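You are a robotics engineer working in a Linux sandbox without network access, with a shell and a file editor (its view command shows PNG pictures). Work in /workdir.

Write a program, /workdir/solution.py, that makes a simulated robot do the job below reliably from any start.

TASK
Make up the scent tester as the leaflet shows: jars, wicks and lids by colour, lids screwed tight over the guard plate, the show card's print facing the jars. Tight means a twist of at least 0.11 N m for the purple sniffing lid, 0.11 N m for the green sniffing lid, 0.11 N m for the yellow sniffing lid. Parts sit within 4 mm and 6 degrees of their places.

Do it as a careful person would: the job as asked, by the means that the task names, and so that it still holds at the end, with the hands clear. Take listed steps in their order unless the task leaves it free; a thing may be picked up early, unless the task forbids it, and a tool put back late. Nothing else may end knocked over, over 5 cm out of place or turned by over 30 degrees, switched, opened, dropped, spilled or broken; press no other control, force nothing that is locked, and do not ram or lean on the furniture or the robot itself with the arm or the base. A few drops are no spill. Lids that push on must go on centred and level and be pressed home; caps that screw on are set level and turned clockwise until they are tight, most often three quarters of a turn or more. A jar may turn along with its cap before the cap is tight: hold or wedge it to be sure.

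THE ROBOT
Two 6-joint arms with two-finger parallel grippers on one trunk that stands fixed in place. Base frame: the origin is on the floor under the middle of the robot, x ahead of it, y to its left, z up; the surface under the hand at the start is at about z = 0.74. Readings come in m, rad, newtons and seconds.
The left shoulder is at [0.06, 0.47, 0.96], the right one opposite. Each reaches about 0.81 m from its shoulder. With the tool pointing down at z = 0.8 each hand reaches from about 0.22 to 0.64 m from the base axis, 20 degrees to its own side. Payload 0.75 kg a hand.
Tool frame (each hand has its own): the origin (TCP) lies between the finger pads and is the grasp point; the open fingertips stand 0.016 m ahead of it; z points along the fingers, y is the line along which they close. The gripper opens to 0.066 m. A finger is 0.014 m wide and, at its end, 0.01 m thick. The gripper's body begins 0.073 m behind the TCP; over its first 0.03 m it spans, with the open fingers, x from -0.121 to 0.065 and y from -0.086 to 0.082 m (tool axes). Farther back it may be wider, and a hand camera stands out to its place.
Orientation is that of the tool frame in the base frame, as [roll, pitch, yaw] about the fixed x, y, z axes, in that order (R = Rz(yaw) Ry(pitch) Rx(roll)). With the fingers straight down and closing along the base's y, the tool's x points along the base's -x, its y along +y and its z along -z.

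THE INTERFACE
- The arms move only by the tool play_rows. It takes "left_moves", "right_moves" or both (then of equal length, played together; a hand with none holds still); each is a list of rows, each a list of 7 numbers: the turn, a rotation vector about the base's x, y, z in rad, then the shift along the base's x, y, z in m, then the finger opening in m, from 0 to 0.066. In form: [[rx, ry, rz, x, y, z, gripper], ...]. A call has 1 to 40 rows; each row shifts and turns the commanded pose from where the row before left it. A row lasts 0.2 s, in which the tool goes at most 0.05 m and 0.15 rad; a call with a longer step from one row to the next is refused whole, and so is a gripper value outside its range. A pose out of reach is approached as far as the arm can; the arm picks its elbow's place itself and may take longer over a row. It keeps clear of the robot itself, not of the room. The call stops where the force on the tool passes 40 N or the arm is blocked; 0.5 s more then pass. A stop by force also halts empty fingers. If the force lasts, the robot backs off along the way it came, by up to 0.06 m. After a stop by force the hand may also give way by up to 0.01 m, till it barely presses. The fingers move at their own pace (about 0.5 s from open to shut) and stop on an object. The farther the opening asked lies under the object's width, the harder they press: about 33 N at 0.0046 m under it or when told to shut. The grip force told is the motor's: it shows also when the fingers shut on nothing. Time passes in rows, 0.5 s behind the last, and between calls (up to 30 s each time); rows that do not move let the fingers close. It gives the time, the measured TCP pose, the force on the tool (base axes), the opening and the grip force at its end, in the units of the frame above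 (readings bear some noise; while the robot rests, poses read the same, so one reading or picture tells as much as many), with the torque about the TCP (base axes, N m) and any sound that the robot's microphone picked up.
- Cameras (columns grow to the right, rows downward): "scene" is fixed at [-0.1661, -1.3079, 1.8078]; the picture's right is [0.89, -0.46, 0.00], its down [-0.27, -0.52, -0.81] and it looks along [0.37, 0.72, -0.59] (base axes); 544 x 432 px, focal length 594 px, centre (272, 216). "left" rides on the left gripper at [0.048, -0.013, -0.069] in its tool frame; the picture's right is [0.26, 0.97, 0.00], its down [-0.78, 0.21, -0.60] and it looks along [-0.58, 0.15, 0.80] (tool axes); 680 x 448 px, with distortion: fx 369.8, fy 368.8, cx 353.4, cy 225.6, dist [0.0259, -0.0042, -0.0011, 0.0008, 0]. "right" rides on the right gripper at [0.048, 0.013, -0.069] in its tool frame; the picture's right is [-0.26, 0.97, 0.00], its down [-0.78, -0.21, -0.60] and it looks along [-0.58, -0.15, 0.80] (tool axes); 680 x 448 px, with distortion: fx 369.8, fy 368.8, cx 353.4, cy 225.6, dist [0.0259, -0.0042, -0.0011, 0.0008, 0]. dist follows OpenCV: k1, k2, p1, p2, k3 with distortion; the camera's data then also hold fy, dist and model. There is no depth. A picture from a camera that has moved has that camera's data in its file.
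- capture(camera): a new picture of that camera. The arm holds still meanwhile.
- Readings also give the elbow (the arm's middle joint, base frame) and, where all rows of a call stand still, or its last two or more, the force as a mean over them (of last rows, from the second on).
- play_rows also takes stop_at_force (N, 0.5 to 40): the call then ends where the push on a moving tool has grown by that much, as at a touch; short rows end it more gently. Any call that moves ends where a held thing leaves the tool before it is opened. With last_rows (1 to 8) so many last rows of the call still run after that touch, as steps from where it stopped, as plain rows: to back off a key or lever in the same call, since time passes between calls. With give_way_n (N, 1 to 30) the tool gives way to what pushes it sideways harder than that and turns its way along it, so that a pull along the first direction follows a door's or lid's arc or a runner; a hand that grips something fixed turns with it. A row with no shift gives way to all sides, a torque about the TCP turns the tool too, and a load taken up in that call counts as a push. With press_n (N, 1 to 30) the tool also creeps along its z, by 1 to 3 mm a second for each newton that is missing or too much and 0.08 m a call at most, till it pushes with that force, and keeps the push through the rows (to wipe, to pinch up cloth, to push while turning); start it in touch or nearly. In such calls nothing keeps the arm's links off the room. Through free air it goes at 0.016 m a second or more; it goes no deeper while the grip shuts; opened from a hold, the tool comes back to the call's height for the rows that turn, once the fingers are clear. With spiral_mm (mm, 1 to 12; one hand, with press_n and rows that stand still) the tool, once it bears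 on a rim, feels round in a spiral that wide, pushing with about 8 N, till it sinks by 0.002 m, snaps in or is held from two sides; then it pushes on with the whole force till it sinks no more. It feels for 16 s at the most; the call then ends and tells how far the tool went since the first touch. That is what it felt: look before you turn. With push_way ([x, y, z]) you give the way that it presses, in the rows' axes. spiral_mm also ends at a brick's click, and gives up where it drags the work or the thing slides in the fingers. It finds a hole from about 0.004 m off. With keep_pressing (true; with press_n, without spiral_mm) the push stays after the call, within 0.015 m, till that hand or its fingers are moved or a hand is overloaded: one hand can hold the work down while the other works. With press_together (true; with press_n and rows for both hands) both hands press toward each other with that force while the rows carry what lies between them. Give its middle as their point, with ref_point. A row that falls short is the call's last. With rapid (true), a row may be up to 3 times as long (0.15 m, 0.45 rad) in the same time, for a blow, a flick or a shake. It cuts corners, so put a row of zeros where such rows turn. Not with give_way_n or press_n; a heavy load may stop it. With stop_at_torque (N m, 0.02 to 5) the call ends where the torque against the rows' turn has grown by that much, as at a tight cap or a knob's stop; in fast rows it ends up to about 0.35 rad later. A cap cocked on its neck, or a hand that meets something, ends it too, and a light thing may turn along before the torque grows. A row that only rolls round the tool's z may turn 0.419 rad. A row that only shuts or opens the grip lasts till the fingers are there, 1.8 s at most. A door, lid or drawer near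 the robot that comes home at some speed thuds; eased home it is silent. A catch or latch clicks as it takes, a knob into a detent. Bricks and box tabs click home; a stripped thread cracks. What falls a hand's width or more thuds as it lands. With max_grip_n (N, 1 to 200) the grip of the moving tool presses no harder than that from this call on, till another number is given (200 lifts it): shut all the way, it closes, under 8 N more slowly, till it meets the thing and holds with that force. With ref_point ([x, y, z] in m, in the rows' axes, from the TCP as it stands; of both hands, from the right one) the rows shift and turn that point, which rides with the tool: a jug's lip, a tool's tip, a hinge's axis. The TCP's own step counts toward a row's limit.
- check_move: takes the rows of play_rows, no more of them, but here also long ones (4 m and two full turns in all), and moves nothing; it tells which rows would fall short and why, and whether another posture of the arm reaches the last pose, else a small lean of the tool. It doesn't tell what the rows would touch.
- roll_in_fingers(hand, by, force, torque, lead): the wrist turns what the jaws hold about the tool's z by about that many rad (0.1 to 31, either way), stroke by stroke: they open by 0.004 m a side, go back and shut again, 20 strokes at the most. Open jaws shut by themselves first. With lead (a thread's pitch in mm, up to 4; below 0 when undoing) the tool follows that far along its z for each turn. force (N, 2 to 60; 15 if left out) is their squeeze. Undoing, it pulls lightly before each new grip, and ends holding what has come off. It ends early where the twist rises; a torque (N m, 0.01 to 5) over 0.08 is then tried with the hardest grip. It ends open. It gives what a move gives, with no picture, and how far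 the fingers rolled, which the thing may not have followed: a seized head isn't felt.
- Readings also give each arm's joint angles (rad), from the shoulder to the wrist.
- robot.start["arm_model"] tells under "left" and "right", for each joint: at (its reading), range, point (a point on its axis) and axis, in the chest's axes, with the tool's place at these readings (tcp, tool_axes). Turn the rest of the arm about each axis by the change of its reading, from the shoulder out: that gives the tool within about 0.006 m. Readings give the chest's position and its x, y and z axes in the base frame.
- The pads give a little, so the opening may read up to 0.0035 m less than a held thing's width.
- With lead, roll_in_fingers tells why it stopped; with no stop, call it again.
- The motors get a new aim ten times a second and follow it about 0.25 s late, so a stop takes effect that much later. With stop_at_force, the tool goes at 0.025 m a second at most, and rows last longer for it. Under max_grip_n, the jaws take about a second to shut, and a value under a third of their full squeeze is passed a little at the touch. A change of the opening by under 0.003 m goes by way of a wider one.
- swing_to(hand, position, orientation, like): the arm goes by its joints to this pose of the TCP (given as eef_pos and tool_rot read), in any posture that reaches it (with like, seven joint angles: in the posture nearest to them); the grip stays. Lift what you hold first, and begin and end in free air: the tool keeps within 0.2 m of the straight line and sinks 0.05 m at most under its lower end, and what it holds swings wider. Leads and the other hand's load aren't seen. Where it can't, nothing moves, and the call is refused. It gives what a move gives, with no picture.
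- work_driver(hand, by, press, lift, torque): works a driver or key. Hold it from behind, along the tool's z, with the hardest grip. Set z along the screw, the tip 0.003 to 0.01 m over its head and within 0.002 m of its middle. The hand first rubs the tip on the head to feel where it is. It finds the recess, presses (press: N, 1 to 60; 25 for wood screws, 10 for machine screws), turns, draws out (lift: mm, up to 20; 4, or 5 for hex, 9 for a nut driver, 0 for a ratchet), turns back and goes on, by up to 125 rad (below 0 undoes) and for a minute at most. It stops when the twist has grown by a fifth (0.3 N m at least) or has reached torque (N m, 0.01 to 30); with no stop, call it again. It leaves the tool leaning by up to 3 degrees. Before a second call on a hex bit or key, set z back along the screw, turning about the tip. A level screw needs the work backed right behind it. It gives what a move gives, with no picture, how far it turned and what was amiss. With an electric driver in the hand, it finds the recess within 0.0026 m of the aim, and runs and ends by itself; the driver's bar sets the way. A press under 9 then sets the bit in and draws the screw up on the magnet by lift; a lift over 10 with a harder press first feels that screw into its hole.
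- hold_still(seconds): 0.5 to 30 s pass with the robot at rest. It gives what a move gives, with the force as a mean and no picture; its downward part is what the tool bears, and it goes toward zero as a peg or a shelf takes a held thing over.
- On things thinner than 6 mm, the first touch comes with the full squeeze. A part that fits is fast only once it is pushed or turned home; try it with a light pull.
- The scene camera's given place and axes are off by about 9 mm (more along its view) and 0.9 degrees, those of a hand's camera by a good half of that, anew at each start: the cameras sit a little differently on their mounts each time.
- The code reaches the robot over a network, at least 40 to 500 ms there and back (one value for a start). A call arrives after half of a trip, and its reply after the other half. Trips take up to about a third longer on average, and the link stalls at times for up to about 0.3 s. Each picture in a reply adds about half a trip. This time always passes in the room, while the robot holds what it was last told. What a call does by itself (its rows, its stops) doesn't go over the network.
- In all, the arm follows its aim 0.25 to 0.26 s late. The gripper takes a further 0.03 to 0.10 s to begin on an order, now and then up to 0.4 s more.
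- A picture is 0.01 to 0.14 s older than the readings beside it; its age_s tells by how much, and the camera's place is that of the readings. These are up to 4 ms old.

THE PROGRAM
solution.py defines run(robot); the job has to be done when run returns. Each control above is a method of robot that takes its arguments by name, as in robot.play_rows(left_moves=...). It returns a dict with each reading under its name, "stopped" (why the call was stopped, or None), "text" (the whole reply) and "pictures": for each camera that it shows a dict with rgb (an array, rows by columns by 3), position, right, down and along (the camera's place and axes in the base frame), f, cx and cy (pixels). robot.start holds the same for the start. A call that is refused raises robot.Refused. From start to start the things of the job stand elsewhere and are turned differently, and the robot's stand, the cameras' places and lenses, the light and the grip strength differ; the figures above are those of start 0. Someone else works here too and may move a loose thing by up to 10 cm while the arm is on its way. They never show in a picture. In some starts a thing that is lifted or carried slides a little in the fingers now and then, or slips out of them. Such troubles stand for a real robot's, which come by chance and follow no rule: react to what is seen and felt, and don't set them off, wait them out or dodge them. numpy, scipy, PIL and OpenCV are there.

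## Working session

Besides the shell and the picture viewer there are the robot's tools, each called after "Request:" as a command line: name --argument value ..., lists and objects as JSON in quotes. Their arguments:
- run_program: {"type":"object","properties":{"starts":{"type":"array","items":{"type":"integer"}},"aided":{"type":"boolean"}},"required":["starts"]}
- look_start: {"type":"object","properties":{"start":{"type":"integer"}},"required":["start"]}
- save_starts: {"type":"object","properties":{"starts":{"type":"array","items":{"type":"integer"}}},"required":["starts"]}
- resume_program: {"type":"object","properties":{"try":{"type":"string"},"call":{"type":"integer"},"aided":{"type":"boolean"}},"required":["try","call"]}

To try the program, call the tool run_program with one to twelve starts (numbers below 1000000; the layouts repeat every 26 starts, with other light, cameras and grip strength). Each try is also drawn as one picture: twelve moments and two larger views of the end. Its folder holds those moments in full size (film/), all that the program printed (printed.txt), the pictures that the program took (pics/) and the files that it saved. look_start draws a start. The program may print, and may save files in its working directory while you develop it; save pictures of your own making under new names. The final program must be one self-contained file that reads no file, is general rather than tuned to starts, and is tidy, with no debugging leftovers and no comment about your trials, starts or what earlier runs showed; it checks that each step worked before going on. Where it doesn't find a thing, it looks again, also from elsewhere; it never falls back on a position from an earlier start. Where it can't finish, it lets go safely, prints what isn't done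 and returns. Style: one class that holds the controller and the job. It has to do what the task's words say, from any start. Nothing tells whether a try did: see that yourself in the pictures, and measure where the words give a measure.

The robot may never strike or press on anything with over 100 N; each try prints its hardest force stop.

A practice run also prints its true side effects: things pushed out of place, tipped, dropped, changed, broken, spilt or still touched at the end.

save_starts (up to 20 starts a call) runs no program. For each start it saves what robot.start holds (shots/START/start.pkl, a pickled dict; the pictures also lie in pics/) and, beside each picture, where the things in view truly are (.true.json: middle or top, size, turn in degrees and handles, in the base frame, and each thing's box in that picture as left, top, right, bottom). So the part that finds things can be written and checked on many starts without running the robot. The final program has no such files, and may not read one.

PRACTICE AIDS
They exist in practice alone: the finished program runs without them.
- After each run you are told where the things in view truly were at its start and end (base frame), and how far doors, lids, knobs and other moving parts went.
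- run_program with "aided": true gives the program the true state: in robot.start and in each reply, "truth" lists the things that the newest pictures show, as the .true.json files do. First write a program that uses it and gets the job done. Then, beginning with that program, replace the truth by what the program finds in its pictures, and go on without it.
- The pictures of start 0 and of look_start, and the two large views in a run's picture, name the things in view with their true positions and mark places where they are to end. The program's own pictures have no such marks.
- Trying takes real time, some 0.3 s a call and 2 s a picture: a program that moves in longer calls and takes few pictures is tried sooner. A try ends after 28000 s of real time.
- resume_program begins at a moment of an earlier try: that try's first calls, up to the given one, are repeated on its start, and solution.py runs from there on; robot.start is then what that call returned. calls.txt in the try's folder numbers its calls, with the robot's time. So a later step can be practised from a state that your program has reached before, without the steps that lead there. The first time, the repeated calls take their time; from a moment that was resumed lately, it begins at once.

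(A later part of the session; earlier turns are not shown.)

```bash
cd /workdir/dev; ls -la . src; cat src/a_geom.py src/b_shapes.py
```

```text
.:
total 220588
drwxr-xr-x 3 agent agent      4096 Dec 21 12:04 .
drwxr-xr-x 7 agent agent      4096 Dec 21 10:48 ..
-rw-r--r-- 1 agent agent      1966 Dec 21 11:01 ba0.py
-rw-r--r-- 1 agent agent      2136 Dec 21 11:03 cal0.py
-rw-r--r-- 1 agent agent 225732430 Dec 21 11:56 cal009.pkl
-rw-r--r-- 1 agent agent      1745 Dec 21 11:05 cal1.py
-rw-r--r-- 1 agent agent      2203 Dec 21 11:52 cal2.py
-rw-r--r-- 1 agent agent      1226 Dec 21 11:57 carve.py
-rw-r--r-- 1 agent agent      1372 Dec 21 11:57 carve2.py
-rw-r--r-- 1 agent agent      1766 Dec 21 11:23 col0.py
-rw-r--r-- 1 agent agent      2318 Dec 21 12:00 col1.py
-rw-r--r-- 1 agent agent      1345 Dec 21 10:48 e1.py
-rw-r--r-- 1 agent agent      1510 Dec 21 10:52 e2.py
-rw-r--r-- 1 agent agent      1371 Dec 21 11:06 e3.py
-rw-r--r-- 1 agent agent       919 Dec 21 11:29 e4.py
-rw-r--r-- 1 agent agent      1253 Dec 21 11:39 e5.py
-rw-r--r-- 1 agent agent      3790 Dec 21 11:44 e6.py
-rw-r--r-- 1 agent agent       431 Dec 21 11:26 fg0.py
-rw-r--r-- 1 agent agent      1656 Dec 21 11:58 fg1.py
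-rw-r--r-- 1 agent agent      5174 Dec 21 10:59 fit0.py
-rw-r--r-- 1 agent agent      1579 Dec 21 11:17 fr0.py
-rw-r--r-- 1 agent agent       353 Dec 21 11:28 fr1.py
-rw-r--r-- 1 agent agent       490 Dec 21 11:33 fr2.py
-rw-r--r-- 1 agent agent       963 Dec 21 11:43 fr3.py
-rw-r--r-- 1 agent agent       937 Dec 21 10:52 kin.py
-rw-r--r-- 1 agent agent       206 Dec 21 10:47 lay.py
-rw-r--r-- 1 agent agent       750 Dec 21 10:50 mont.py
drwxr-xr-x 2 agent agent      4096 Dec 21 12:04 src
-rw-r--r-- 1 agent agent      1082 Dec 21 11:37 t_base.py
-rw-r--r-- 1 agent agent       491 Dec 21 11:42 t_c.py
-rw-r--r-- 1 agent agent       670 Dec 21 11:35 t_kin.py
-rw-r--r-- 1 agent agent       654 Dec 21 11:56 t_m.py
-rw-r--r-- 1 agent agent      2721 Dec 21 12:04 t_vis.py
-rw-r--r-- 1 agent agent       595 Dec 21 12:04 t_vis1.py
-rw-r--r-- 1 agent agent       954 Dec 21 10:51 vis0.py
-rw-r--r-- 1 agent agent      1923 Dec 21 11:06 xlib.py

src:
total 60
drwxr-xr-x 2 agent agent 4096 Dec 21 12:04 .
drwxr-xr-x 3 agent agent 4096 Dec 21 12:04 ..
-rw-r--r-- 1 agent agent 4696 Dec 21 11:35 a_geom.py
-rw-r--r-- 1 agent agent 9431 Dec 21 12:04 b_shapes.py
-rw-r--r-- 1 agent agent 4279 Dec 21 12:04 c_pictures.py
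-rw-r--r-- 1 agent agent 8870 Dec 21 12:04 d_seeing.py
-rw-r--r-- 1 agent agent 4363 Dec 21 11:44 x_ctrl.py
-rw-r--r-- 1 agent agent 3090 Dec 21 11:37 x_tmp.py
"""Makes up the scent tester: jars, wicks, guard plate, lids and show card.

Both arms first calibrate themselves on the tester base. Every part is then found, picked,
measured in the fingers, set in its place and checked by the two hand cameras.
Lengths are in metres, angles in radians, poses are 4 x 4 matrices in the base frame.
"""
from types import SimpleNamespace as Record

import cv2
import numpy as np
from scipy.ndimage import gaussian_filter1d
from scipy.optimize import least_squares
from scipy.spatial import ConvexHull
from scipy.spatial.transform import Rotation

MM = 0.001
DEG = np.pi / 180
TABLE = 0.74
HANDS = ("left", "right")
OPEN = 0.066
inv = np.linalg.inv
norm = np.linalg.norm


# ---------------------------------------------------------------- poses

def shift(x=0.0, y=0.0, z=0.0):
    """Translation; like turn, it takes arrays and then gives a stack of poses."""
    xyz = np.stack(np.broadcast_arrays(x, y, z), -1)
    pose = np.tile(np.eye(4), xyz.shape[:-1] + (1, 1))
    pose[..., :3, 3] = xyz
    return pose


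def turn(axis, angle):
    i, j = {"x": (1, 2), "y": (2, 0), "z": (0, 1)}[axis]
    pose = np.tile(np.eye(4), np.shape(angle) + (1, 1))
    pose[..., i, i] = pose[..., j, j] = np.cos(angle)
    pose[..., j, i] = np.sin(angle)
    pose[..., i, j] = -np.sin(angle)
    return pose


def motion(step):
    """Pose from a rotation vector and a translation."""
    pose = shift(*step[3:])
    pose[:3, :3] = Rotation.from_rotvec(step[:3]).as_matrix()
    return pose


def as_step(pose):
    return np.r_[Rotation.from_matrix(pose[:3, :3]).as_rotvec(), pose[:3, 3]]


def difference(goal, pose):
    """Turn and shift, in base axes, that lead from pose to goal."""
    return np.r_[Rotation.from_matrix(goal[:3, :3] @ pose[:3, :3].T).as_rotvec(), goal[:3, 3] - pose[:3, 3]]


def apply(pose, points):
    return np.asarray(points) @ np.swapaxes(pose[..., :3, :3], -1, -2) + pose[..., None, :3, 3]


def heading(pose):
    return np.arctan2(pose[1, 0], pose[0, 0])


def grid(*axes):
    return [a.ravel() for a in np.meshgrid(*axes, indexing="ij")]


def pointing_down(azimuth, tilt):
    """Tool orientation with the camera looking along azimuth and the fingers tilted that way."""
    return turn("z", azimuth) @ turn("y", np.pi - np.asarray(tilt))


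# ---------------------------------------------------------------- the arms

SIDE = {"left": 1.0, "right": -1.0}
UPPER_ARM, ELBOW_BEND = np.hypot(0.3, 0.06), np.arctan2(0.06, 0.3)
FOREARM, HAND_LENGTH = 0.3, 0.1997
JOINT_LOW = np.array([-2.0, -1.6, ELBOW_BEND + 0.38, -2.0, 0.25, -2.9])
JOINT_HIGH = np.array([2.0, 1.15, 2.7, 2.0, 2.1, 2.9])
JOINT_SAG = np.array([-7, 5, 12, 18, 5, -12]) * 1e-3      # mean of reading minus aim
JOINT_PLAY = np.array([3, 17, 7, 4, 5, 6]) * 1e-3         # friction's share of it, either way
CALIBRATION_SPREAD = np.array([0.01] * 3 + [0.005] * 3 + [0.04] * 6 + [0.02] * 3 + [0.007] * 3)


def shoulder(hand):
    return shift(0.06, 0.47 * SIDE[hand], 0.96)


def forward(hand, joints):
    """Tool pose relative to the shoulder."""
    q, s = np.moveaxis(joints, -1, 0), -SIDE[hand]
    return (turn("z", s * q[0]) @ turn("y", q[1] + ELBOW_BEND) @ shift(z=UPPER_ARM)
            @ turn("y", q[2] - ELBOW_BEND) @ shift(z=FOREARM) @ turn("z", s * q[3])
            @ turn("y", q[4]) @ turn("z", s * q[5]) @ shift(z=HAND_LENGTH))


def inverse(hand, pose):
    """Joints for a tool pose relative to the shoulder; out of reach, the elbow comes out straight."""
    s = -SIDE[hand]
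    x, y, z = np.moveaxis(pose[..., :3, 3] - HAND_LENGTH * pose[..., :3, 2], -1, 0)
    cosine = (x * x + y * y + z * z - UPPER_ARM ** 2 - FOREARM ** 2) / (2 * UPPER_ARM * FOREARM)
    elbow, waist = np.arccos(np.clip(cosine, -1, 1)), np.arctan2(y, x)
    lean = np.arctan2(np.hypot(x, y), z) - np.arctan2(FOREARM * np.sin(elbow), UPPER_ARM + FOREARM * np.cos(elbow))
    wrist = turn("y", -lean - elbow) @ turn("z", -waist) @ pose
    return np.stack([s * waist, lean - ELBOW_BEND, elbow + ELBOW_BEND,
                     s * np.arctan2(wrist[..., 1, 2], wrist[..., 0, 2]), np.arccos(np.clip(wrist[..., 2, 2], -1, 1)),
                     s * np.arctan2(wrist[..., 2, 1], -wrist[..., 2, 0])], -1)


def joint_margin(joints):
    return np.minimum(joints - JOINT_LOW, JOINT_HIGH - joints).min(-1)


def read_tool(reply, hand):
    pose = shift(*reply[hand + "_eef_pos"])
    pose[:3, :3] = Rotation.from_euler("xyz", reply[hand + "_tool_rot"]).as_matrix()
    return pose


def read_camera(picture):
    pose = shift(*picture["position"])
    axes = np.array([picture["right"], picture["down"], picture["along"]]).T
    pose[:3, :3] = Rotation.from_matrix(axes).as_matrix()
    return pose


# ---------------------------------------------------------------- shapes (sizes in mm, origin under the middle)

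COLOURS = ("purple", "green", "yellow")
POCKET_X = dict(zip(COLOURS, (-66, 0, 66)))
POCKET_Y, POCKET_FLOOR, BASE_TOP = -10, 11.7, 28
SLOT_Y, SLOT_FLOOR = 58, 12
JAR_SHOULDER, JAR_TOP, JAR_FLOOR = 46, 61, 15
UP = np.array([0.0, 0.0, 1.0])


def ring(half_x, half_y, z, corner=0.0, middle=(0, 0)):
    """Counter-clockwise corners of a rounded rectangle."""
    arc = np.linspace(0, np.pi / 2, 8 if corner > 5 else 3 if corner else 1)
    points = [(middle[0] + sx * (half_x - corner) + corner * np.cos(a + k * np.pi / 2),
               middle[1] + sy * (half_y - corner) + corner * np.sin(a + k * np.pi / 2), z)
              for k, (sx, sy) in enumerate([(1, 1), (-1, 1), (-1, -1), (1, -1)]) for a in arc]
    return np.array(points) * MM


def block(half_x, half_y, low, high, corner=0.0, bevel=0.0, place=np.eye(4)):
    """An upright rounded box or cylinder, with its corners and bounding planes."""
    inner = max(corner - bevel, 0.0)
    corners = apply(place, np.vstack([ring(half_x, half_y, z, corner) for z in (low + bevel, high - bevel)]
                                     + [ring(half_x - bevel, half_y - bevel, z, inner) for z in (low, high)]))
    corners = np.unique(corners.round(7), axis=0)
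    hull = ConvexHull(corners)
    return Record(corners=corners, hull=hull, planes=np.unique(hull.equations.round(5), axis=0), corner=corner * MM,
                  frame=inv(place @ shift(z=(low + high) / 2 * MM)), half=np.array([half_x, half_y, (high - low) / 2]) * MM)


def edge(start, end, inward, front, back, colour, piece=0):
    """Samples of an edge that shows to an eye before the plane front and behind the plane back.

    Its colour, or else the brighter side, lies inward."""
    length = norm(end - start)
    count = int(length / 0.003) + 1 if length > 0.0015 else 0
    return [(start + (end - start) * (k + 0.5) / count, (end - start) / length, inward, front, back, colour, piece)
            for k in range(count)]


def outline(pieces, colour):
    samples = []
    for index, piece in enumerate(pieces):
        hull = piece.hull
        for face, (corners, neighbours) in enumerate(zip(hull.simplices, hull.neighbors)):
            for k, other in enumerate(neighbours):
                front, back = hull.equations[[face, other], :3]
                if front @ back < 0.9999:
                    samples += edge(*hull.points[np.delete(corners, k)], -front - back, front, back, colour, index)
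    return samples


def border(points, colour, inside=True, slopes=(-9, 9), piece=0):
    """Edges of a level ring; each shows while the eye lies outward of it by a slope within slopes."""
    samples = []
    for start, end in zip(points, np.roll(points, -1, 0)):
        outward = np.cross(end - start, UP) / max(norm(end - start), 1e-9)
        samples += edge(start, end, -outward if inside else outward,
                        outward - slopes[0] * UP, outward - slopes[1] * UP, colour, piece)
    return samples


def probes(colour, weight, xs, ys, zs):
    """Points that should (weight above 0) or should not show a colour."""
    return colour, weight, np.stack(grid(xs, ys, zs), -1) * MM


def filling(pieces, colour):
    """Probes just under the surface of a plainly coloured thing."""
    points = []
    for piece in pieces:
        half, corner = piece.half / MM - 2, max(piece.corner / MM - 2, 0)
        points += [apply(inv(piece.frame), ring(*half[:2], z, corner)[::4 if corner > 5 else 1]) for z in (-half[2], 0, half[2])]
    return [(colour, 1.0, np.vstack(points))]


def shape(pieces, edges, fill, symmetry, cell):
    """symmetry: how many turns about z look alike (0: round); cell: the step of a coarse search."""
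    names = ("point", "tangent", "inward", "front", "back", "colour", "piece")
    edges = Record(**{name: np.array(column) for name, column in zip(names, zip(*edges))})
    return Record(pieces=pieces, edges=edges, fill=fill, symmetry=symmetry, cell=cell * MM)


def base_shape():
    rim = ring(99, 65, BASE_TOP)
    edges = border(rim, "pale", slopes=(-9, 0)) + border(ring(98.5, 64.5, BASE_TOP), "bright", slopes=(0.3, 9))
    edges += border(ring(82, 3.05, BASE_TOP, middle=(0, SLOT_Y)), "bright", False, (0.9, 9))
    edges += border(ring(81, 2, 26.4, middle=(0, SLOT_Y)), "bright", False, (-9, 0.3))
    fill = [probes("pale", 1.5, (-90, -33, 33, 90), (-35, 5, 45), [BASE_TOP]),
            probes("pale", -0.4, (-70, 0, 70), (-95, 95), [14]), probes("pale", -0.4, (-125, 125), (-40, 0, 40), [14])]
    for colour, x in POCKET_X.items():
        middle = (x, POCKET_Y)
        edges += border(ring(27, 9, BASE_TOP, middle=(x, -53)), colour)
        edges += border(ring(22.5, 22.5, BASE_TOP, middle=middle), "bright", False, (1.2, 9))
        edges += border(ring(20.6, 20.6, 25.8, middle=middle), "bright", False, (0.05, 0.6))
        edges += border(ring(20.6, 20.6, 25.8, middle=middle), "bright", False, (-9, -0.25))
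        edges += border(ring(20.6, 20.6, POCKET_FLOOR, middle=middle), "bright", True, (-2, -0.25))
        fill.append(probes(colour, 1.0, (x - 21, x - 7, x + 7, x + 21), (-57, -49), [BASE_TOP]))
    return shape([block(99, 65, 0, BASE_TOP)], edges, fill, 1, 8)


def jar_shape(colour):
    pieces = [block(20, 20, 0, JAR_SHOULDER, 1.5, 0.8), block(14.5, 14.5, JAR_SHOULDER, JAR_TOP, 14.5, 0.3)]
    bore = border(ring(12, 12, JAR_TOP, 12), "bright", False, piece=1)
    return shape(pieces, outline(pieces, colour) + bore, filling(pieces, colour), 4, 7)


def round_shape(colour, radius, height, bevel):
    pieces = [block(radius, radius, 0, height, radius, bevel)]
    return shape(pieces, outline(pieces, colour), filling(pieces, colour), 0, 4)


def plate_shape():
    edges = border(ring(95, 24.5, 14), "plain")
    for x in POCKET_X.values():
        edges += border(ring(16, 16, 14, 16, (x, 0)), "plain", False)
    fill = [probes("grey", 1.0, (-89, -42, -24, 24, 42, 89), (-18, 0, 18), [14]),
            probes("grey", -0.5, (-70, -62, -4, 4, 62, 70), (-4, 4), [14]),
            probes("grey", -0.3, (-80, -40, 0, 40, 80), (-32, 32), [14]), probes("grey", -0.2, (-103, 103), (-12, 12), [14])]
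    return shape([block(95, 24.5, 0, 14)], edges, fill, 2, 8)


def card_shape():
    """The print faces -y."""
    edges = []
    for side, colour in ((-1, "teal"), (1, "plain")):
        corners = np.array([(-80, 0, 0), (80, 0, 0), (80, 0, 110), (-80, 0, 110)]) * MM + (0, side * 1.5 * MM, 0)
        normal = np.array([0.0, side, 0.0])
        for start, end in zip(corners, np.roll(corners, -1, 0)):
            edges += edge(start, end, (0, side * 1.5 * MM, 55 * MM) - (start + end) / 2, normal, -normal, colour)
    fill = [probes("teal", 1.0, (-75, -40, 0, 40, 75), [0], (25, 50, 105)),
            probes("teal", -0.3, (-87, 87), [0], (30, 65, 100)), probes("teal", -0.3, (-60, 0, 60), [0], (10, 117))]
    return shape([block(80, 1.5, 0, 110)], edges, fill, 1, 8)


def leaflet_shape():
    """A board that leans back, toward +y, from its foot."""
    lean = turn("x", -30 * DEG)
    along = np.linspace(-200, 200, 9)
    face = probes("pale", 1.0, along, [0], (8, 16, 26))
    fill = [(*face[:2], apply(lean, face[2])), probes("table", 1.0, along, (-6, -14), [0]),
            probes("table", 0.3, (-222, 222), (-6, 6), [0])]
    return shape([block(210, 3, 0, 305, place=lean)], border(ring(210, 1, 0), "plain"), fill, 1, 8)


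HOLDER = Record(pieces=[block(90, 30, 0, 6), block(80, 9, 6, 24)])
CARD_IN_HOLDER = 6

# Cuts through a finger: z, half width, inner and outer face beyond half the opening.
FINGER = [(18, 6, 0.3, 2.7), (-41, 22, 5, 24), (-47, 28, 5, 24.5), (-52, 30, 6, 25), (-72, 24, 7, 25)]
# Boxes of the gripper's body as x, y and z ranges: rail, camera, spare camera, its stalk, wrist.
BODY = [(-38, 30, -78, 78, -108, -72), (28, 65, -26, 26, -96, -68), (-121, -76, -33, 33, -138, -94),
        (-76, -25, -20, 20, -138, -112), (-34, 30, -36, 36, -225, -108)]


def finger_corners(opening):
    cuts = [[np.array([(sx * width, side * (opening / 2 / MM + y), z) for sx in (-1, 1) for y in faces]) * MM
             for z, width, *faces in FINGER] for side in (-1, 1)]
    return [np.vstack(pair) for finger in cuts for pair in zip(finger, finger[1:])]


def body_corners():
    return [np.stack(grid(box[0:2], box[2:4], box[4:6]), -1) * MM for box in BODY]


def clearance(points, pose, pieces):
    """Distance of points from a thing, below 0 inside it."""
    distance = np.inf
    for piece in pieces:
        local = abs(apply(piece.frame @ inv(pose), points)) - piece.half
        flat = local[..., :2] + piece.corner
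        side = norm(np.maximum(flat, 0), axis=-1) + np.minimum(flat.max(-1), 0) - piece.corner
        outside = np.hypot(np.maximum(side, 0), np.maximum(local[..., 2], 0))
        distance = np.minimum(distance, outside + np.minimum(np.maximum(side, local[..., 2]), 0))
    return distance


def pierces(eye, points, piece, limit):
    """Which rays from the eye, followed up to limit times the way to their points, cut a piece."""
    start = piece.planes[:, :3] @ eye + piece.planes[:, 3] + 0.0003
    closing = (eye - points) @ piece.planes[:, :3].T
    cut = start / np.where(abs(closing) < 1e-9, 1e-9, closing)
    enter = np.where(closing > -1e-9, cut, 0).max(1)
    return np.maximum(enter, 0) < np.where(closing <= -1e-9, cut, limit).min(1, initial=limit)
```

```bash
cd /workdir/dev; cat src/c_pictures.py src/d_seeing.py src/x_ctrl.py
```

```text
# ---------------------------------------------------------------- pictures

# Hue range, saturation range and the width in pixels of print or glare that is closed over.
PALETTE = {"purple": (235, 300, 0.22, 1, 7), "green": (80, 145, 0.2, 1, 7), "yellow": (38, 65, 0.42, 1, 7),
           "teal": (148, 205, 0.14, 1, 13), "table": (15, 42, 0.17, 0.42, 1),
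           "grey": (0, 360, 0, 0.15, 1), "pale": (0, 360, 0, 0.17, 7)}


def project(view, points):
    """Pixels of points given in the camera's frame."""
    depth = np.maximum(points[..., 2], 0.005)
    u, v = np.clip(points[..., 0] / depth, -4, 4), np.clip(points[..., 1] / depth, -4, 4)
    k1, k2, p1, p2 = view.distortion[:4]
    r2 = np.minimum(u * u + v * v, 2.0)
    radial = 1 + k1 * r2 + k2 * r2 * r2
    return np.stack([u * radial + 2 * p1 * u * v + p2 * (r2 + 2 * u * u),
                     v * radial + p1 * (r2 + 2 * v * v) + 2 * p2 * u * v], -1) * view.focal + view.centre


def pixels_of(view, pose, points):
    return project(view, apply(inv(view.camera) @ pose, points))


def sample(image, pixels, order=cv2.INTER_LINEAR):
    """The image at pixels of any array shape, 0 outside it."""
    flat = pixels.reshape(-1, 2).astype(np.float32)
    padded = np.vstack([flat, np.zeros((-len(flat) % 512 + 512, 2), np.float32)]).reshape(-1, 512, 2)
    values = cv2.remap(image, padded, None, order)
    return values.reshape(-1, *image.shape[2:])[:len(flat)].reshape(*pixels.shape[:-1], *image.shape[2:])


def silhouette(view, solids, margin=0):
    """Mask of convex solids, each given as a pose and its corners."""
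    mask = np.zeros(view.rgb.shape[:2], np.uint8)
    for pose, corners in solids:
        points = apply(inv(view.camera) @ pose, corners)
        if points[:, 2].max() > 0.01:
            cv2.fillConvexPoly(mask, cv2.convexHull(project(view, points).round().astype(np.int32)), 1)
    return cv2.dilate(mask, np.ones((2 * margin + 1,) * 2)) > 0


def colour_maps(rgb):
    hue, saturation, value = cv2.split(cv2.cvtColor(cv2.GaussianBlur(rgb, (0, 0), 0.8), cv2.COLOR_RGB2HSV))
    maps = {}
    for name, (hue_low, hue_high, low, high, gap) in PALETTE.items():
        mask = (hue >= hue_low) & (hue <= hue_high) & (saturation >= low) & (saturation <= high)
        mask &= value > {"pale": 75, "grey": 45}.get(name, 12)
        mask = cv2.morphologyEx(mask.astype(np.uint8), cv2.MORPH_OPEN, np.ones((3, 3)))
        maps[name] = cv2.morphologyEx(mask * np.uint8(255), cv2.MORPH_CLOSE, np.ones((gap, gap)))
    return maps


def trace_edges(view, points, tangents, inwards, colours, reach):
    """Looks across each predicted edge sample (camera frame) for the edge itself.

    Gives the found pixel, the inward normal in the picture and whether an edge was found."""
    pixels = project(view, points)
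    along = project(view, points + 1e-4 * tangents) - pixels
    along /= norm(along, axis=1, keepdims=True) + 1e-12
    normals = along[:, ::-1] * (1, -1)
    normals *= np.sign(((project(view, points + 1e-4 * inwards) - pixels) * normals).sum(1, keepdims=True))
    steps = np.arange(-reach - 3, reach + 3.1, 0.5)
    line = pixels[:, None] + steps[:, None] * normals[:, None]
    profile = sum(sample(view.rgb, line + k * along[:, None], cv2.INTER_CUBIC) for k in (-1.2, 0, 1.2)) / 3
    slope = 2 * gaussian_filter1d(profile, 1.6, axis=1, order=1)
    strength = norm(slope, axis=2)
    fitting = np.where((colours == "bright")[:, None], slope.sum(2) > 0, 1.0)
    for colour in set(colours) & set(view.maps):
        rows = colours == colour
        shown = sample(view.maps[colour], line[rows]) / 255
        fitting[rows] = np.roll(shown, -5, 1) - np.roll(shown, 5, 1)
    peaks = (strength >= np.roll(strength, 1, 1)) & (strength > np.roll(strength, -1, 1)) & (strength > 2.5)
    merit = peaks * (abs(steps) <= reach) * (fitting > 0.4) * np.sqrt(strength) * np.exp(-(steps / reach) ** 2)
    best, rows = merit.argmax(1).clip(1, len(steps) - 2), np.arange(len(points))
    before, top, after = (strength[rows, best + k] for k in (-1, 0, 1))
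    offset = steps[best] + 0.25 * (before - after) / np.minimum(before - 2 * top + after, -1e-6)
    found = pixels + offset[:, None] * normals
    return found, normals, (merit[rows, best] > 0) & (sample(view.open, found) > 0.9)

    # ------------------------------------------------------------ seeing

    def look(self, hand):
        """A picture by a hand's camera, with its colours sorted and the robot masked out."""
        picture = self.robot.capture(camera=hand)["pictures"][hand]
        view = Record(hand=hand, raw=picture["rgb"], joints=self.arms[hand].joints, distortion=picture["dist"],
                      focal=np.array([picture["f"], picture["fy"]]), centre=np.array([picture["cx"], picture["cy"]]) - 0.5)
        self.develop(view)
        return view

    def develop(self, view):
        arm = self.arms[view.hand]
        tool = self.tool(view.hand, view.joints)
        view.camera = tool @ arm.mount
        view.rgb = view.raw * (170 / arm.white).astype(np.float32)
        view.maps = colour_maps(view.rgb)
        solids = [(tool, corners) for corners in finger_corners(arm.opening)]
        other = OTHER[view.hand]
        solids += [(self.tool(other), corners) for corners in finger_corners(self.arms[other].opening) + body_corners()]
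        hidden = silhouette(view, solids, 6)
        if not arm.calibrated:
            dark = cv2.morphologyEx((view.raw.max(2) < 42).astype(np.uint8), cv2.MORPH_OPEN, np.ones((9, 9)))
            hidden |= cv2.dilate(dark, np.ones((11, 11))) > 0
        view.open = np.pad(~hidden[4:-4, 4:-4], 4).astype(np.float32)

    def others(self, thing):
        return [other for other in self.things.values() if other is not thing and other.pose is not None]

    def visible_edges(self, thing, pose, view):
        """Indices of the edge samples that the view should show, and how many face it in all."""
        edges = thing.shape.edges
        eye = (inv(pose) @ view.camera)[:3, 3]
        sight = eye - edges.point
        index = np.flatnonzero(((sight * edges.front).sum(1) > 0) & ((sight * edges.back).sum(1) < 0))
        facing = len(index)
        index = index[sample(view.open, pixels_of(view, pose, edges.point[index])) > 0.9]
        sight = sight[index] / norm(sight[index], axis=1, keepdims=True)
        across = np.cross(sight, edges.tangent[index])
        across *= np.sign((across * edges.inward[index]).sum(1, keepdims=True)) / (norm(across, axis=1, keepdims=True) + 1e-9)
        beside = edges.point[index] - 1.5 * MM * across
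        keep = np.ones(len(index), bool)
        for other in [thing] + self.others(thing):
            local = np.eye(4) if other is thing else inv(other.pose) @ pose
            for number, piece in enumerate(other.shape.pieces):
                start, points = apply(local, [eye])[0], apply(local, beside)
                middle = piece.corners.mean(0) - start
                near = norm(np.cross(sight @ local[:3, :3].T, middle), axis=1) < norm(piece.half) + 0.002
                near &= (edges.piece[index] != number) if other is thing else True
                alike = edges.colour[index] == other.colour
                for rows, limit in ((near & alike, 9.0), (near & ~alike, 0.985)):
                    if rows.any():
                        keep[rows] &= ~pierces(start, points[rows], piece, limit)
        return index[keep], facing

    def fit(self, thing, views, start, spread, pivot=None, reaches=(14, 8, 4, 2.5, 2)):
        """Lays a thing's edges on those in the views. spread: how far it may turn and shift about pivot.

        Gives the pose, the share of the expected edges that were met, and their number."""
        pivot = start if pivot is None else pivot
        edges, inner, step = thing.shape.edges, inv(pivot) @ start, np.zeros(6)
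        for reach in reaches:
            pose, traces, expected = pivot @ motion(step) @ inner, [], 0
            for view in views:
                index, _ = self.visible_edges(thing, pose, view)
                expected += len(index)
                if len(index):
                    local = inv(view.camera) @ pose
                    found, normals, good = trace_edges(
                        view, apply(local, edges.point[index]), edges.tangent[index] @ local[:3, :3].T,
                        edges.inward[index] @ local[:3, :3].T, edges.colour[index], reach)
                    traces.append((view, apply(inner, edges.point[index[good]]), found[good], normals[good], index[good]))
            if not traces:
                return Record(pose=start, share=0.0, met=0, expected=0)
            for scale in (reach / 2, reach / 4, reach / 6, reach / 6):
                misses, slopes = [], []
                for view, points, found, normals, _ in traces:
                    local, moved = inv(view.camera) @ pivot, apply(motion(step), points)
                    seen = apply(local, moved)
                    misses.append(((found - project(view, seen)) * normals).sum(1))
                    pull = normals * view.focal / seen[:, 2:]
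                    pull = np.c_[pull, -(pull * seen[:, :2]).sum(1) / seen[:, 2]] @ local[:3, :3]
                    slopes.append(np.c_[np.cross(moved - step[3:], pull), pull])
                miss, slope = np.concatenate(misses), np.vstack(slopes)
                weighted = slope.T / (1 + (miss / scale) ** 2) / max(1.0, scale) ** 2
                information = weighted @ slope + np.diag(spread ** -2.0)
                step = step + np.linalg.solve(information, weighted @ miss - step / spread ** 2)
        met = int((abs(miss) < 1.0).sum())
        return Record(pose=pivot @ motion(step) @ inner, share=met / max(expected, 1), met=met, expected=expected,
                      doubt=np.sqrt(np.diag(inv(information))), miss=miss, traces=traces)

    def evidence(self, thing, view, colour):
        """+1 where the view shows the colour, -1 where it doesn't, 0 where other things or the robot explain it."""
        shown = view.maps[colour] > 0
        unknown = np.zeros_like(shown)
        for other in self.others(thing):
            covered = silhouette(view, [(other.pose, piece.corners) for piece in other.shape.pieces], 2)
            alike = other.colour == colour or {other.colour, colour} == {"pale", "grey"} or other.kind == "leaflet"
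            unknown |= covered if alike else covered & ~shown
            if other.kind == "base" and colour in COLOURS:
                unknown |= silhouette(view, [(other.pose, ring(28, 10, BASE_TOP, middle=(POCKET_X[colour], -53)))], 2)
        return cv2.blur(np.where(unknown, 0, np.where(shown, 1, -1)).astype(np.float32) * view.open, (3, 3))

    def candidates(self, thing, views, rest, low, high, count=4):
        """Likely poses of a thing that stands as rest says, somewhere between the corners low and high."""
        form = thing.shape
        maps = [{colour: self.evidence(thing, view, colour) for colour, _, _ in form.fill} for view in views]

        def score(places, fill):
            poses = shift(places[:, 0], places[:, 1], TABLE) @ turn("z", places[:, 2]) @ rest
            return sum(weight * sample(shown[colour], pixels_of(view, poses, points)).mean(1)
                       for view, shown in zip(views, maps) for colour, weight, points in fill)
        upright = rest[2, 2] > 0.9
        span = 2 * np.pi / (form.symmetry or 99) if upright else 2 * np.pi
        yaws = np.linspace(0, span, int(span * max(norm(piece.half) for piece in form.pieces) / 0.014) + 1, endpoint=False)
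        x, y = grid(np.arange(low[0], high[0], form.cell), np.arange(low[1], high[1], form.cell))
        colour, _, points = form.fill[0]
        heart = apply(rest, points).mean(0) * (0, 0, 1) + np.stack(grid((-0.6, 0.6), (-0.6, 0.6), [0]), -1) * (
            0.04 if thing.kind == "plate" else form.cell)
        glimpsed = sum(sample(shown[colour], pixels_of(view, shift(x, y, TABLE), heart)).max(1) > 0.5
                       for view, shown in zip(views, maps)) > 0
        if not glimpsed.any():
            return []
        places = np.array([np.c_[x[glimpsed], y[glimpsed], np.full(glimpsed.sum(), yaw)] for yaw in yaws])
        sparse = [(colour, weight, points[::1 + len(points) // 9]) for colour, weight, points in form.fill]
        scores = np.concatenate([score(row, sparse) for row in places])
        places, results = places.reshape(-1, 3), []
        for _ in range(count + 2):
            place = places[scores.argmax()]
            turned = abs((places[:, 2] - place[2] + span / 2) % span - span / 2)
            scores[(norm(places[:, :2] - place[:2], axis=1) < 0.02) & (turned < 0.5)] = -np.inf
            for size in (0.6, 0.5, 0.3, 0.15):
                trials = place + np.stack(grid(*[(0, -size, size)] * 3), -1) * (form.cell, form.cell, span / len(yaws))
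                merits = score(trials, form.fill)
                place = trials[merits.argmax()]
            results.append((merits.max(), shift(*place[:2], TABLE) @ turn("z", place[2]) @ rest))
        return [pose for merit, pose in sorted(results, key=lambda result: -result[0])[:count] if merit > 0.2]

JOINT_PLAY=np.array([3,20,8,4,6,6])*1e-3
JOINT_EASE=np.array([1.2,1.5,3,5,5.5,5.5])*1e-3
JOINT_KEEP=np.array([.5,.7,.5,.5,.5,.5])
JOINT_GAIN=np.array([0,.6,0,0,0,0])


class Ctrl:
    def __init__(self, robot):
        self.robot = robot
        self.arms = {}
        for hand in HANDS:
            tool = read_tool(robot.start, hand)
            joints = inverse(hand, inv(shoulder(hand)) @ tool)
            self.arms[hand] = Record(joints=joints, aim=joints.copy(), sag=JOINT_SAG.copy(), width=OPEN, doubt=1.0, opening=OPEN,
                                     mount=inv(tool) @ read_camera(robot.start["pictures"][hand]),
                                     root=shoulder(hand), offsets=np.zeros(6))
        self.reply = robot.start

    def tool(self, hand, joints=None):
        arm = self.arms[hand]
        return arm.root @ forward(hand, (arm.joints if joints is None else joints) + arm.offsets)

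    def joints_for(self, hand, pose):
        arm = self.arms[hand]
        return inverse(hand, inv(arm.root) @ pose) - arm.offsets

    def note(self, reply):
        self.reply = reply
        for hand, arm in self.arms.items():
            arm.joints = inverse(hand, inv(shoulder(hand)) @ read_tool(reply, hand))
            arm.opening = reply[hand + "_opening"]

    def play(self, hand, aims, rest=1, **options):
        arm = self.arms[hand]
        poses = forward(hand, np.array([arm.aim, *aims]))
        rows = []
        for before, after in zip(poses, poses[1:]):
            step = difference(after, before)
            count = int(max(norm(step[:3]) / 0.145, norm(step[3:]) / 0.048)) + 1
            rows += [[*(step / count).tolist(), arm.width]] * count
        rows += [[0.0] * 6 + [arm.width]] * rest
        for first in range(0, len(rows), 40):
            self.note(self.robot.play_rows(**{hand + "_moves": rows[first:first + 40]}, **options))
        if len(aims):
            arm.aim = aims[-1]

    def follow(self, hand, waypoints, pace=0.04, rest=1, **options):
        """Moves through joint waypoints, aiming past each by the joints' friction."""
        arm = self.arms[hand]
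        aims, last, travel = [], arm.joints, 0.0
        lead = np.clip(arm.aim + arm.sag - arm.joints, -JOINT_PLAY, JOINT_PLAY) * JOINT_KEEP
        for joints in waypoints:
            change = joints - last
            lead = np.where(change != 0, JOINT_PLAY * np.tanh(change / JOINT_EASE), lead)
            step = difference(forward(hand, joints), forward(hand, last))
            length = max(norm(step[3:]), 0.3 * norm(step[:3]), 0.2 * abs(change).max())
            count = int(length / pace) + 1
            aims += [last + change * (k + 1) / count + lead - arm.sag for k in range(count)]
            last, travel = joints, travel + length
        self.play(hand, aims, rest, **options)
        arm.doubt += min(2.0, travel / 0.1) + 0.1
        gain = arm.doubt / (arm.doubt + 1)
        arm.sag += np.maximum(gain, JOINT_GAIN) * (arm.joints - last)
        arm.doubt *= 1 - gain

    def correction(self, hand, goal, point):
        """Joints that bring a point of the tool to its place at goal, sparing joints that need hardly move."""
        arm = self.arms[hand]
        weight = 1 / np.array([0.008, 0.008, 0.008, 0.0003, 0.0003, 0.001])
        target = goal @ shift(*point)

        def error(joints):
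            return difference(target, self.tool(hand, joints) @ shift(*point)) * weight
        first = error(arm.joints)
        scale = np.array([0.008, 0.006, 0.01, 0.012, 0.015, 0.02]) * max(1.0, norm(first[3:] / weight[3:]) / 0.003)
        free, change = np.ones(6, bool), np.zeros(6)
        for round_ in range(4):
            now = error(arm.joints + change)
            slope = np.array([now - error(arm.joints + change + 1e-5 * unit) for unit in np.eye(6)]).T / 1e-5 * free
            change = change + np.linalg.solve(slope.T @ slope + np.diag(scale ** -2.0), slope.T @ now - change / scale ** 2)
            if round_ in (1, 2):
                free &= abs(change) > np.array([0.0012, 0.003, 0.003, 0.002, 0.001, 0.004])
                change = change * free
        return arm.joints + change

    def nudge(self, hand, goal, point=(0, 0, 0), **options):
        self.follow(hand, [self.correction(hand, goal, point)], **options)
        return difference(goal @ shift(*point), self.tool(hand) @ shift(*point))
```

```bash
cd /workdir/dev; cat t_vis.py t_vis1.py lay.py; cat e6.py
```

```text
import pickle,time,sys
src=''.join(open('src/'+f).read() for f in ('a_geom.py','b_shapes.py','c_pictures.py'))
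exec(src+'\nOTHER=dict(left="right",right="left")\nclass See:\n'+open('src/d_seeing.py').read())
np.set_printoptions(linewidth=200,formatter={'float':lambda v:'%6.2f'%v})
OUT=pickle.load(open('cal009.pkl','rb'))
def things():
    T=[('base','base','pale',base_shape()),('leaflet','leaflet','pale',leaflet_shape()),('card','card','teal',card_shape()),('plate','plate','grey',plate_shape())]
    for k,f in (('jar',jar_shape),('lid',lambda c:round_shape(c,19.5,16,.8)),('wick',lambda c:round_shape(c,9.5,44,1))): T+=[(c+' '+k,k,c,f(c)) for c in COLOURS]
    return {n:Record(name=n,kind=k,colour=c,shape=s,pose=None) for n,k,c,s in T}
TN={'base':'tester base','card':'teal show card','plate':'guard plate',**{c+' jar':c+' scent jar' for c in COLOURS},**{c+' wick':c+' scent wick' for c in COLOURS},**{c+' lid':c+' sniffing lid' for c in COLOURS}}
def tpose(t): return shift(*t['centre'][:2],TABLE+(.006 if 'card' in t['name'] else 0))@turn('z',t['yaw']*DEG)
def setup(s):
    B,V=OUT[s]; j=See(); j.things=things(); W={}
    for h in HANDS:
        P=[]
        for v in V:
            if v['hand']==h and v['tag']=='base':
                p=v['pic']; w=Record(camera=v['camera'],distortion=p['dist'],focal=np.array([p['f'],p['fy']]),centre=np.array([p['cx'],p['cy']])-.5); P.append(sample(p['rgb'],pixels_of(w,B,np.array([(x,y,28) for x in range(-80,81,20) for y in (22,32,42)])*MM)))
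        P=np.vstack(P); W[h]=np.median(P[P.min(1)>70],0)
    def view(v,cal=True):
        p=v['pic']; h=v['hand']; j.arms={g:Record(mount=v['mount'],white=W[g] if cal else np.full(3,170.),opening=v['open'][g],calibrated=cal) for g in HANDS}; j.tool=lambda g,q=None:v['tools'][g]
        if not cal:
            M=as_step(v['mount']); j.arms[h].mount=motion(np.r_[M[:3],.04778,-.01264*SIDE[h],-.0694]); j.tool=lambda g,q=None:read_camera(p)@inv(j.arms[h].mount) if g==h else v['tools'][g]
        w=Record(hand=h,raw=p['rgb'],joints=None,distortion=p['dist'],focal=np.array([p['f'],p['fy']]),centre=np.array([p['cx'],p['cy']])-.5); j.develop(w); return w
    return j,B,V,view
TABLE_SPREAD=np.array([.002,.002,.3,.01,.01,.0003])
def draw(j,w,names=None,im=None,z=1):
    im=cv2.resize((255*np.clip(w.rgb[...,::-1]/230,0,1)**.7).astype(np.uint8),None,fx=z,fy=z,interpolation=cv2.INTER_CUBIC)
    for t in j.things.values():
        if t.pose is None or not hasattr(t.shape,'edges') or (names and t.name not in names): continue
        i,_=j.visible_edges(t,t.pose,w)
        for u in pixels_of(w,t.pose,t.shape.edges.point[i]): cv2.circle(im,tuple(int(16*((a+.5)*z-.5)) for a in u),12,(0,0,255),-1,cv2.LINE_AA,4)
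    return im
exec(open('t_vis.py').read())
n=0; t0=time.time()
for s in OUT:
    j,B,V,view=setup(s); th=j.things['base']
    for v in V:
        if v['tag']!='base': continue
        w=view(v,False); C=j.candidates(th,[w],np.eye(4),(.3,-.3),(.62,.3),2); n+=1
        F=[j.fit(th,[w],c,np.array([.06,.06,.1,.01,.01,.015]),reaches=(20,14,10,6,4,2.5,2)) for c in C]; f=max(F,key=lambda f:f.met)
        d=as_step(inv(B)@v['camera']@inv(w.camera)@f.pose)
        if abs(d[3:]).max()>.0007 or f.share<.75: print(s,v['hand'],'%.2f'%f.share,f.met,d[:3]/DEG,d[3:]/MM,[g.met for g in F])
print(n,(time.time()-t0)/n)
import json, numpy as np
def layout(s):
    T={}
    for c in ['scene','left','right']:
        for t in json.load(open(f'/workdir/shots/{s}/pics/000_{c}.true.json'))['things']: T[t['name']]=t
    return T
import pickle
np.set_printoptions(linewidth=200,formatter={'float':lambda v:'%5.1f'%v})
def run(robot):
    c=Ctrl(robot); rng=np.random.default_rng(int(robot.start['left_eef_pos'][0]*1e4)); rec=[]; log=[]; truth={}
    def tr(d):
        t=d.get('truth',[]); t=t['things'] if isinstance(t,dict) else t
        for x in t: truth[x['name']]=x
    tr(robot.start)
    def snap(h,tag):
        d=robot.capture(camera=h); tr(d); log.append((tag,h,d['pictures'][h],{k:v for k,v in c.reply.items() if k not in('pictures','truth','text','arm_model')},dict(truth)))
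    def aimed(h,tgt,dist,R,up=.2):
        M=c.arms[h].mount; C=R@M; d=C[:3,:3]@np.array([0,-up,1])/np.hypot(1,up); T=R.copy(); T[:3,3]=np.array(tgt)-dist*d-C[:3,3]; return T
    def go(h,T): c.follow(h,[c.joints_for(h,T)],rest=3)
    def pick(h,tgt,n,dist,zmin,xmax,spread=1.3,tilt=.45):
        Q=[]; az0=np.arctan2(tgt[1]-.47*SIDE[h],tgt[0]-.06)
        for k in range(600):
            T=aimed(h,tgt,rng.uniform(*dist),motion(np.r_[rng.uniform(-tilt,tilt,2),0,0,0,0])@pointing_down(az0+rng.uniform(-spread,spread),0)); q=c.joints_for(h,T)
            if joint_margin(q)>.02 and T[2,3]>zmin and T[0,3]<xmax and abs(q[3])<1.1 and (T@c.arms[h].mount)[2,3]>zmin+.02: Q.append(q)
        if not Q: return []
        Q=np.array(Q); S=[0]
        while len(S)<n: S.append(norm((Q[:,None]-Q[S])*[2,1.5,1,1,1,.7],axis=2).min(1).argmax())
        Q=Q[S]; return Q[np.argsort(Q[:,5])]
    park={h:shift(.25,.42*SIDE[h],1.02)@pointing_down(0,0) for h in HANDS}
    for h in HANDS: go(h,park[h])
    b=np.array(truth['tester base']['centre'])
    for h in HANDS:
        s=SIDE[h]
        for cam,tgt in (((.24,.24*s,1.1),(.53,.2*s if s>0 else -.3,.76)),((.28,.3*s,1.08),(.56,0,.76)),((.3,0,1.06),(.55,.22*s,.76))):
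            d=np.subtract(tgt,cam); go(h,aimed(h,tgt,norm(d),pointing_down(np.arctan2(d[1],d[0]),np.arctan2(norm(d[:2]),-d[2])-.5),.15)); snap(h,'survey')
        for q in pick(h,b,7,(.19,.27),.885,.5): c.follow(h,[q],rest=3); snap(h,'base')
        for n in [n for n in truth if (('jar' in n or 'wick' in n) and s>0) or (('lid' in n or 'show' in n) and s<0) or 'guard' in n]:
            for q in pick(h,np.array(truth[n]['centre']),1,(.15,.24),.885,.6,.7,.6): c.follow(h,[q],rest=3); snap(h,n)
        for k in range(3):
            while True:
                az=-SIDE[h]*rng.uniform(.45,.85); t=rng.choice([0,0,.3,.6]); r=rng.uniform(.48,.6)+.2*np.sin(t)
                G=shift(.06+r*np.cos(az),.47*SIDE[h]+r*np.sin(az),.86)@pointing_down(az+rng.uniform(-.7,.7),t)
                if min(joint_margin(c.joints_for(h,shift(z=z)@G)) for z in (0,.04))>0 and G[0,3]<.5: break
            c.follow(h,[c.joints_for(h,shift(z=.04)@G)]); pt=(.03*np.sin(t),0,.03*np.cos(t)); A=turn('z',-az)[:3,:3]
            e=difference(shift(z=.04)@G@shift(*pt),c.tool(h)@shift(*pt)); rec.append((h,k,-1,c.arms[h].joints[2],A@e[:3],A@e[3:]))
            for i,z in enumerate((.025,.015,.015,.015,.008,.008,0,0)):
                e=c.nudge(h,shift(z=z)@G,pt,rest=k%2*2); rec.append((h,k,i,c.arms[h].joints[2],A@e[:3],A@e[3:]))
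        go(h,park[h])
    if abs(b[0]-.45)<.0015 and abs(b[1]+.097)<.0015:
        for roll in (0,90,180-15,-90):
            G=shift(.42,.02,.90)@pointing_down(-.9+roll*DEG,0); go('left',G)
            for cam in ((.30,-.22,.98),(.5,-.26,.99)):
                tgt=(.42,.02,.955); d=np.subtract(tgt,cam); T=aimed('right',tgt,norm(d),pointing_down(np.arctan2(d[1],d[0]),np.arctan2(norm(d[:2]),-d[2])-.5),.15)
                print(joint_margin(c.joints_for('right',T)),T[:3,3]*1e3)
                if joint_margin(c.joints_for('right',T))>-.05: go('right',T); snap('right','hand')
            go('right',park['right'])
    pickle.dump(rec,open('log.pkl','wb')); pickle.dump((robot.start,log),open('views.pkl','wb'))
```

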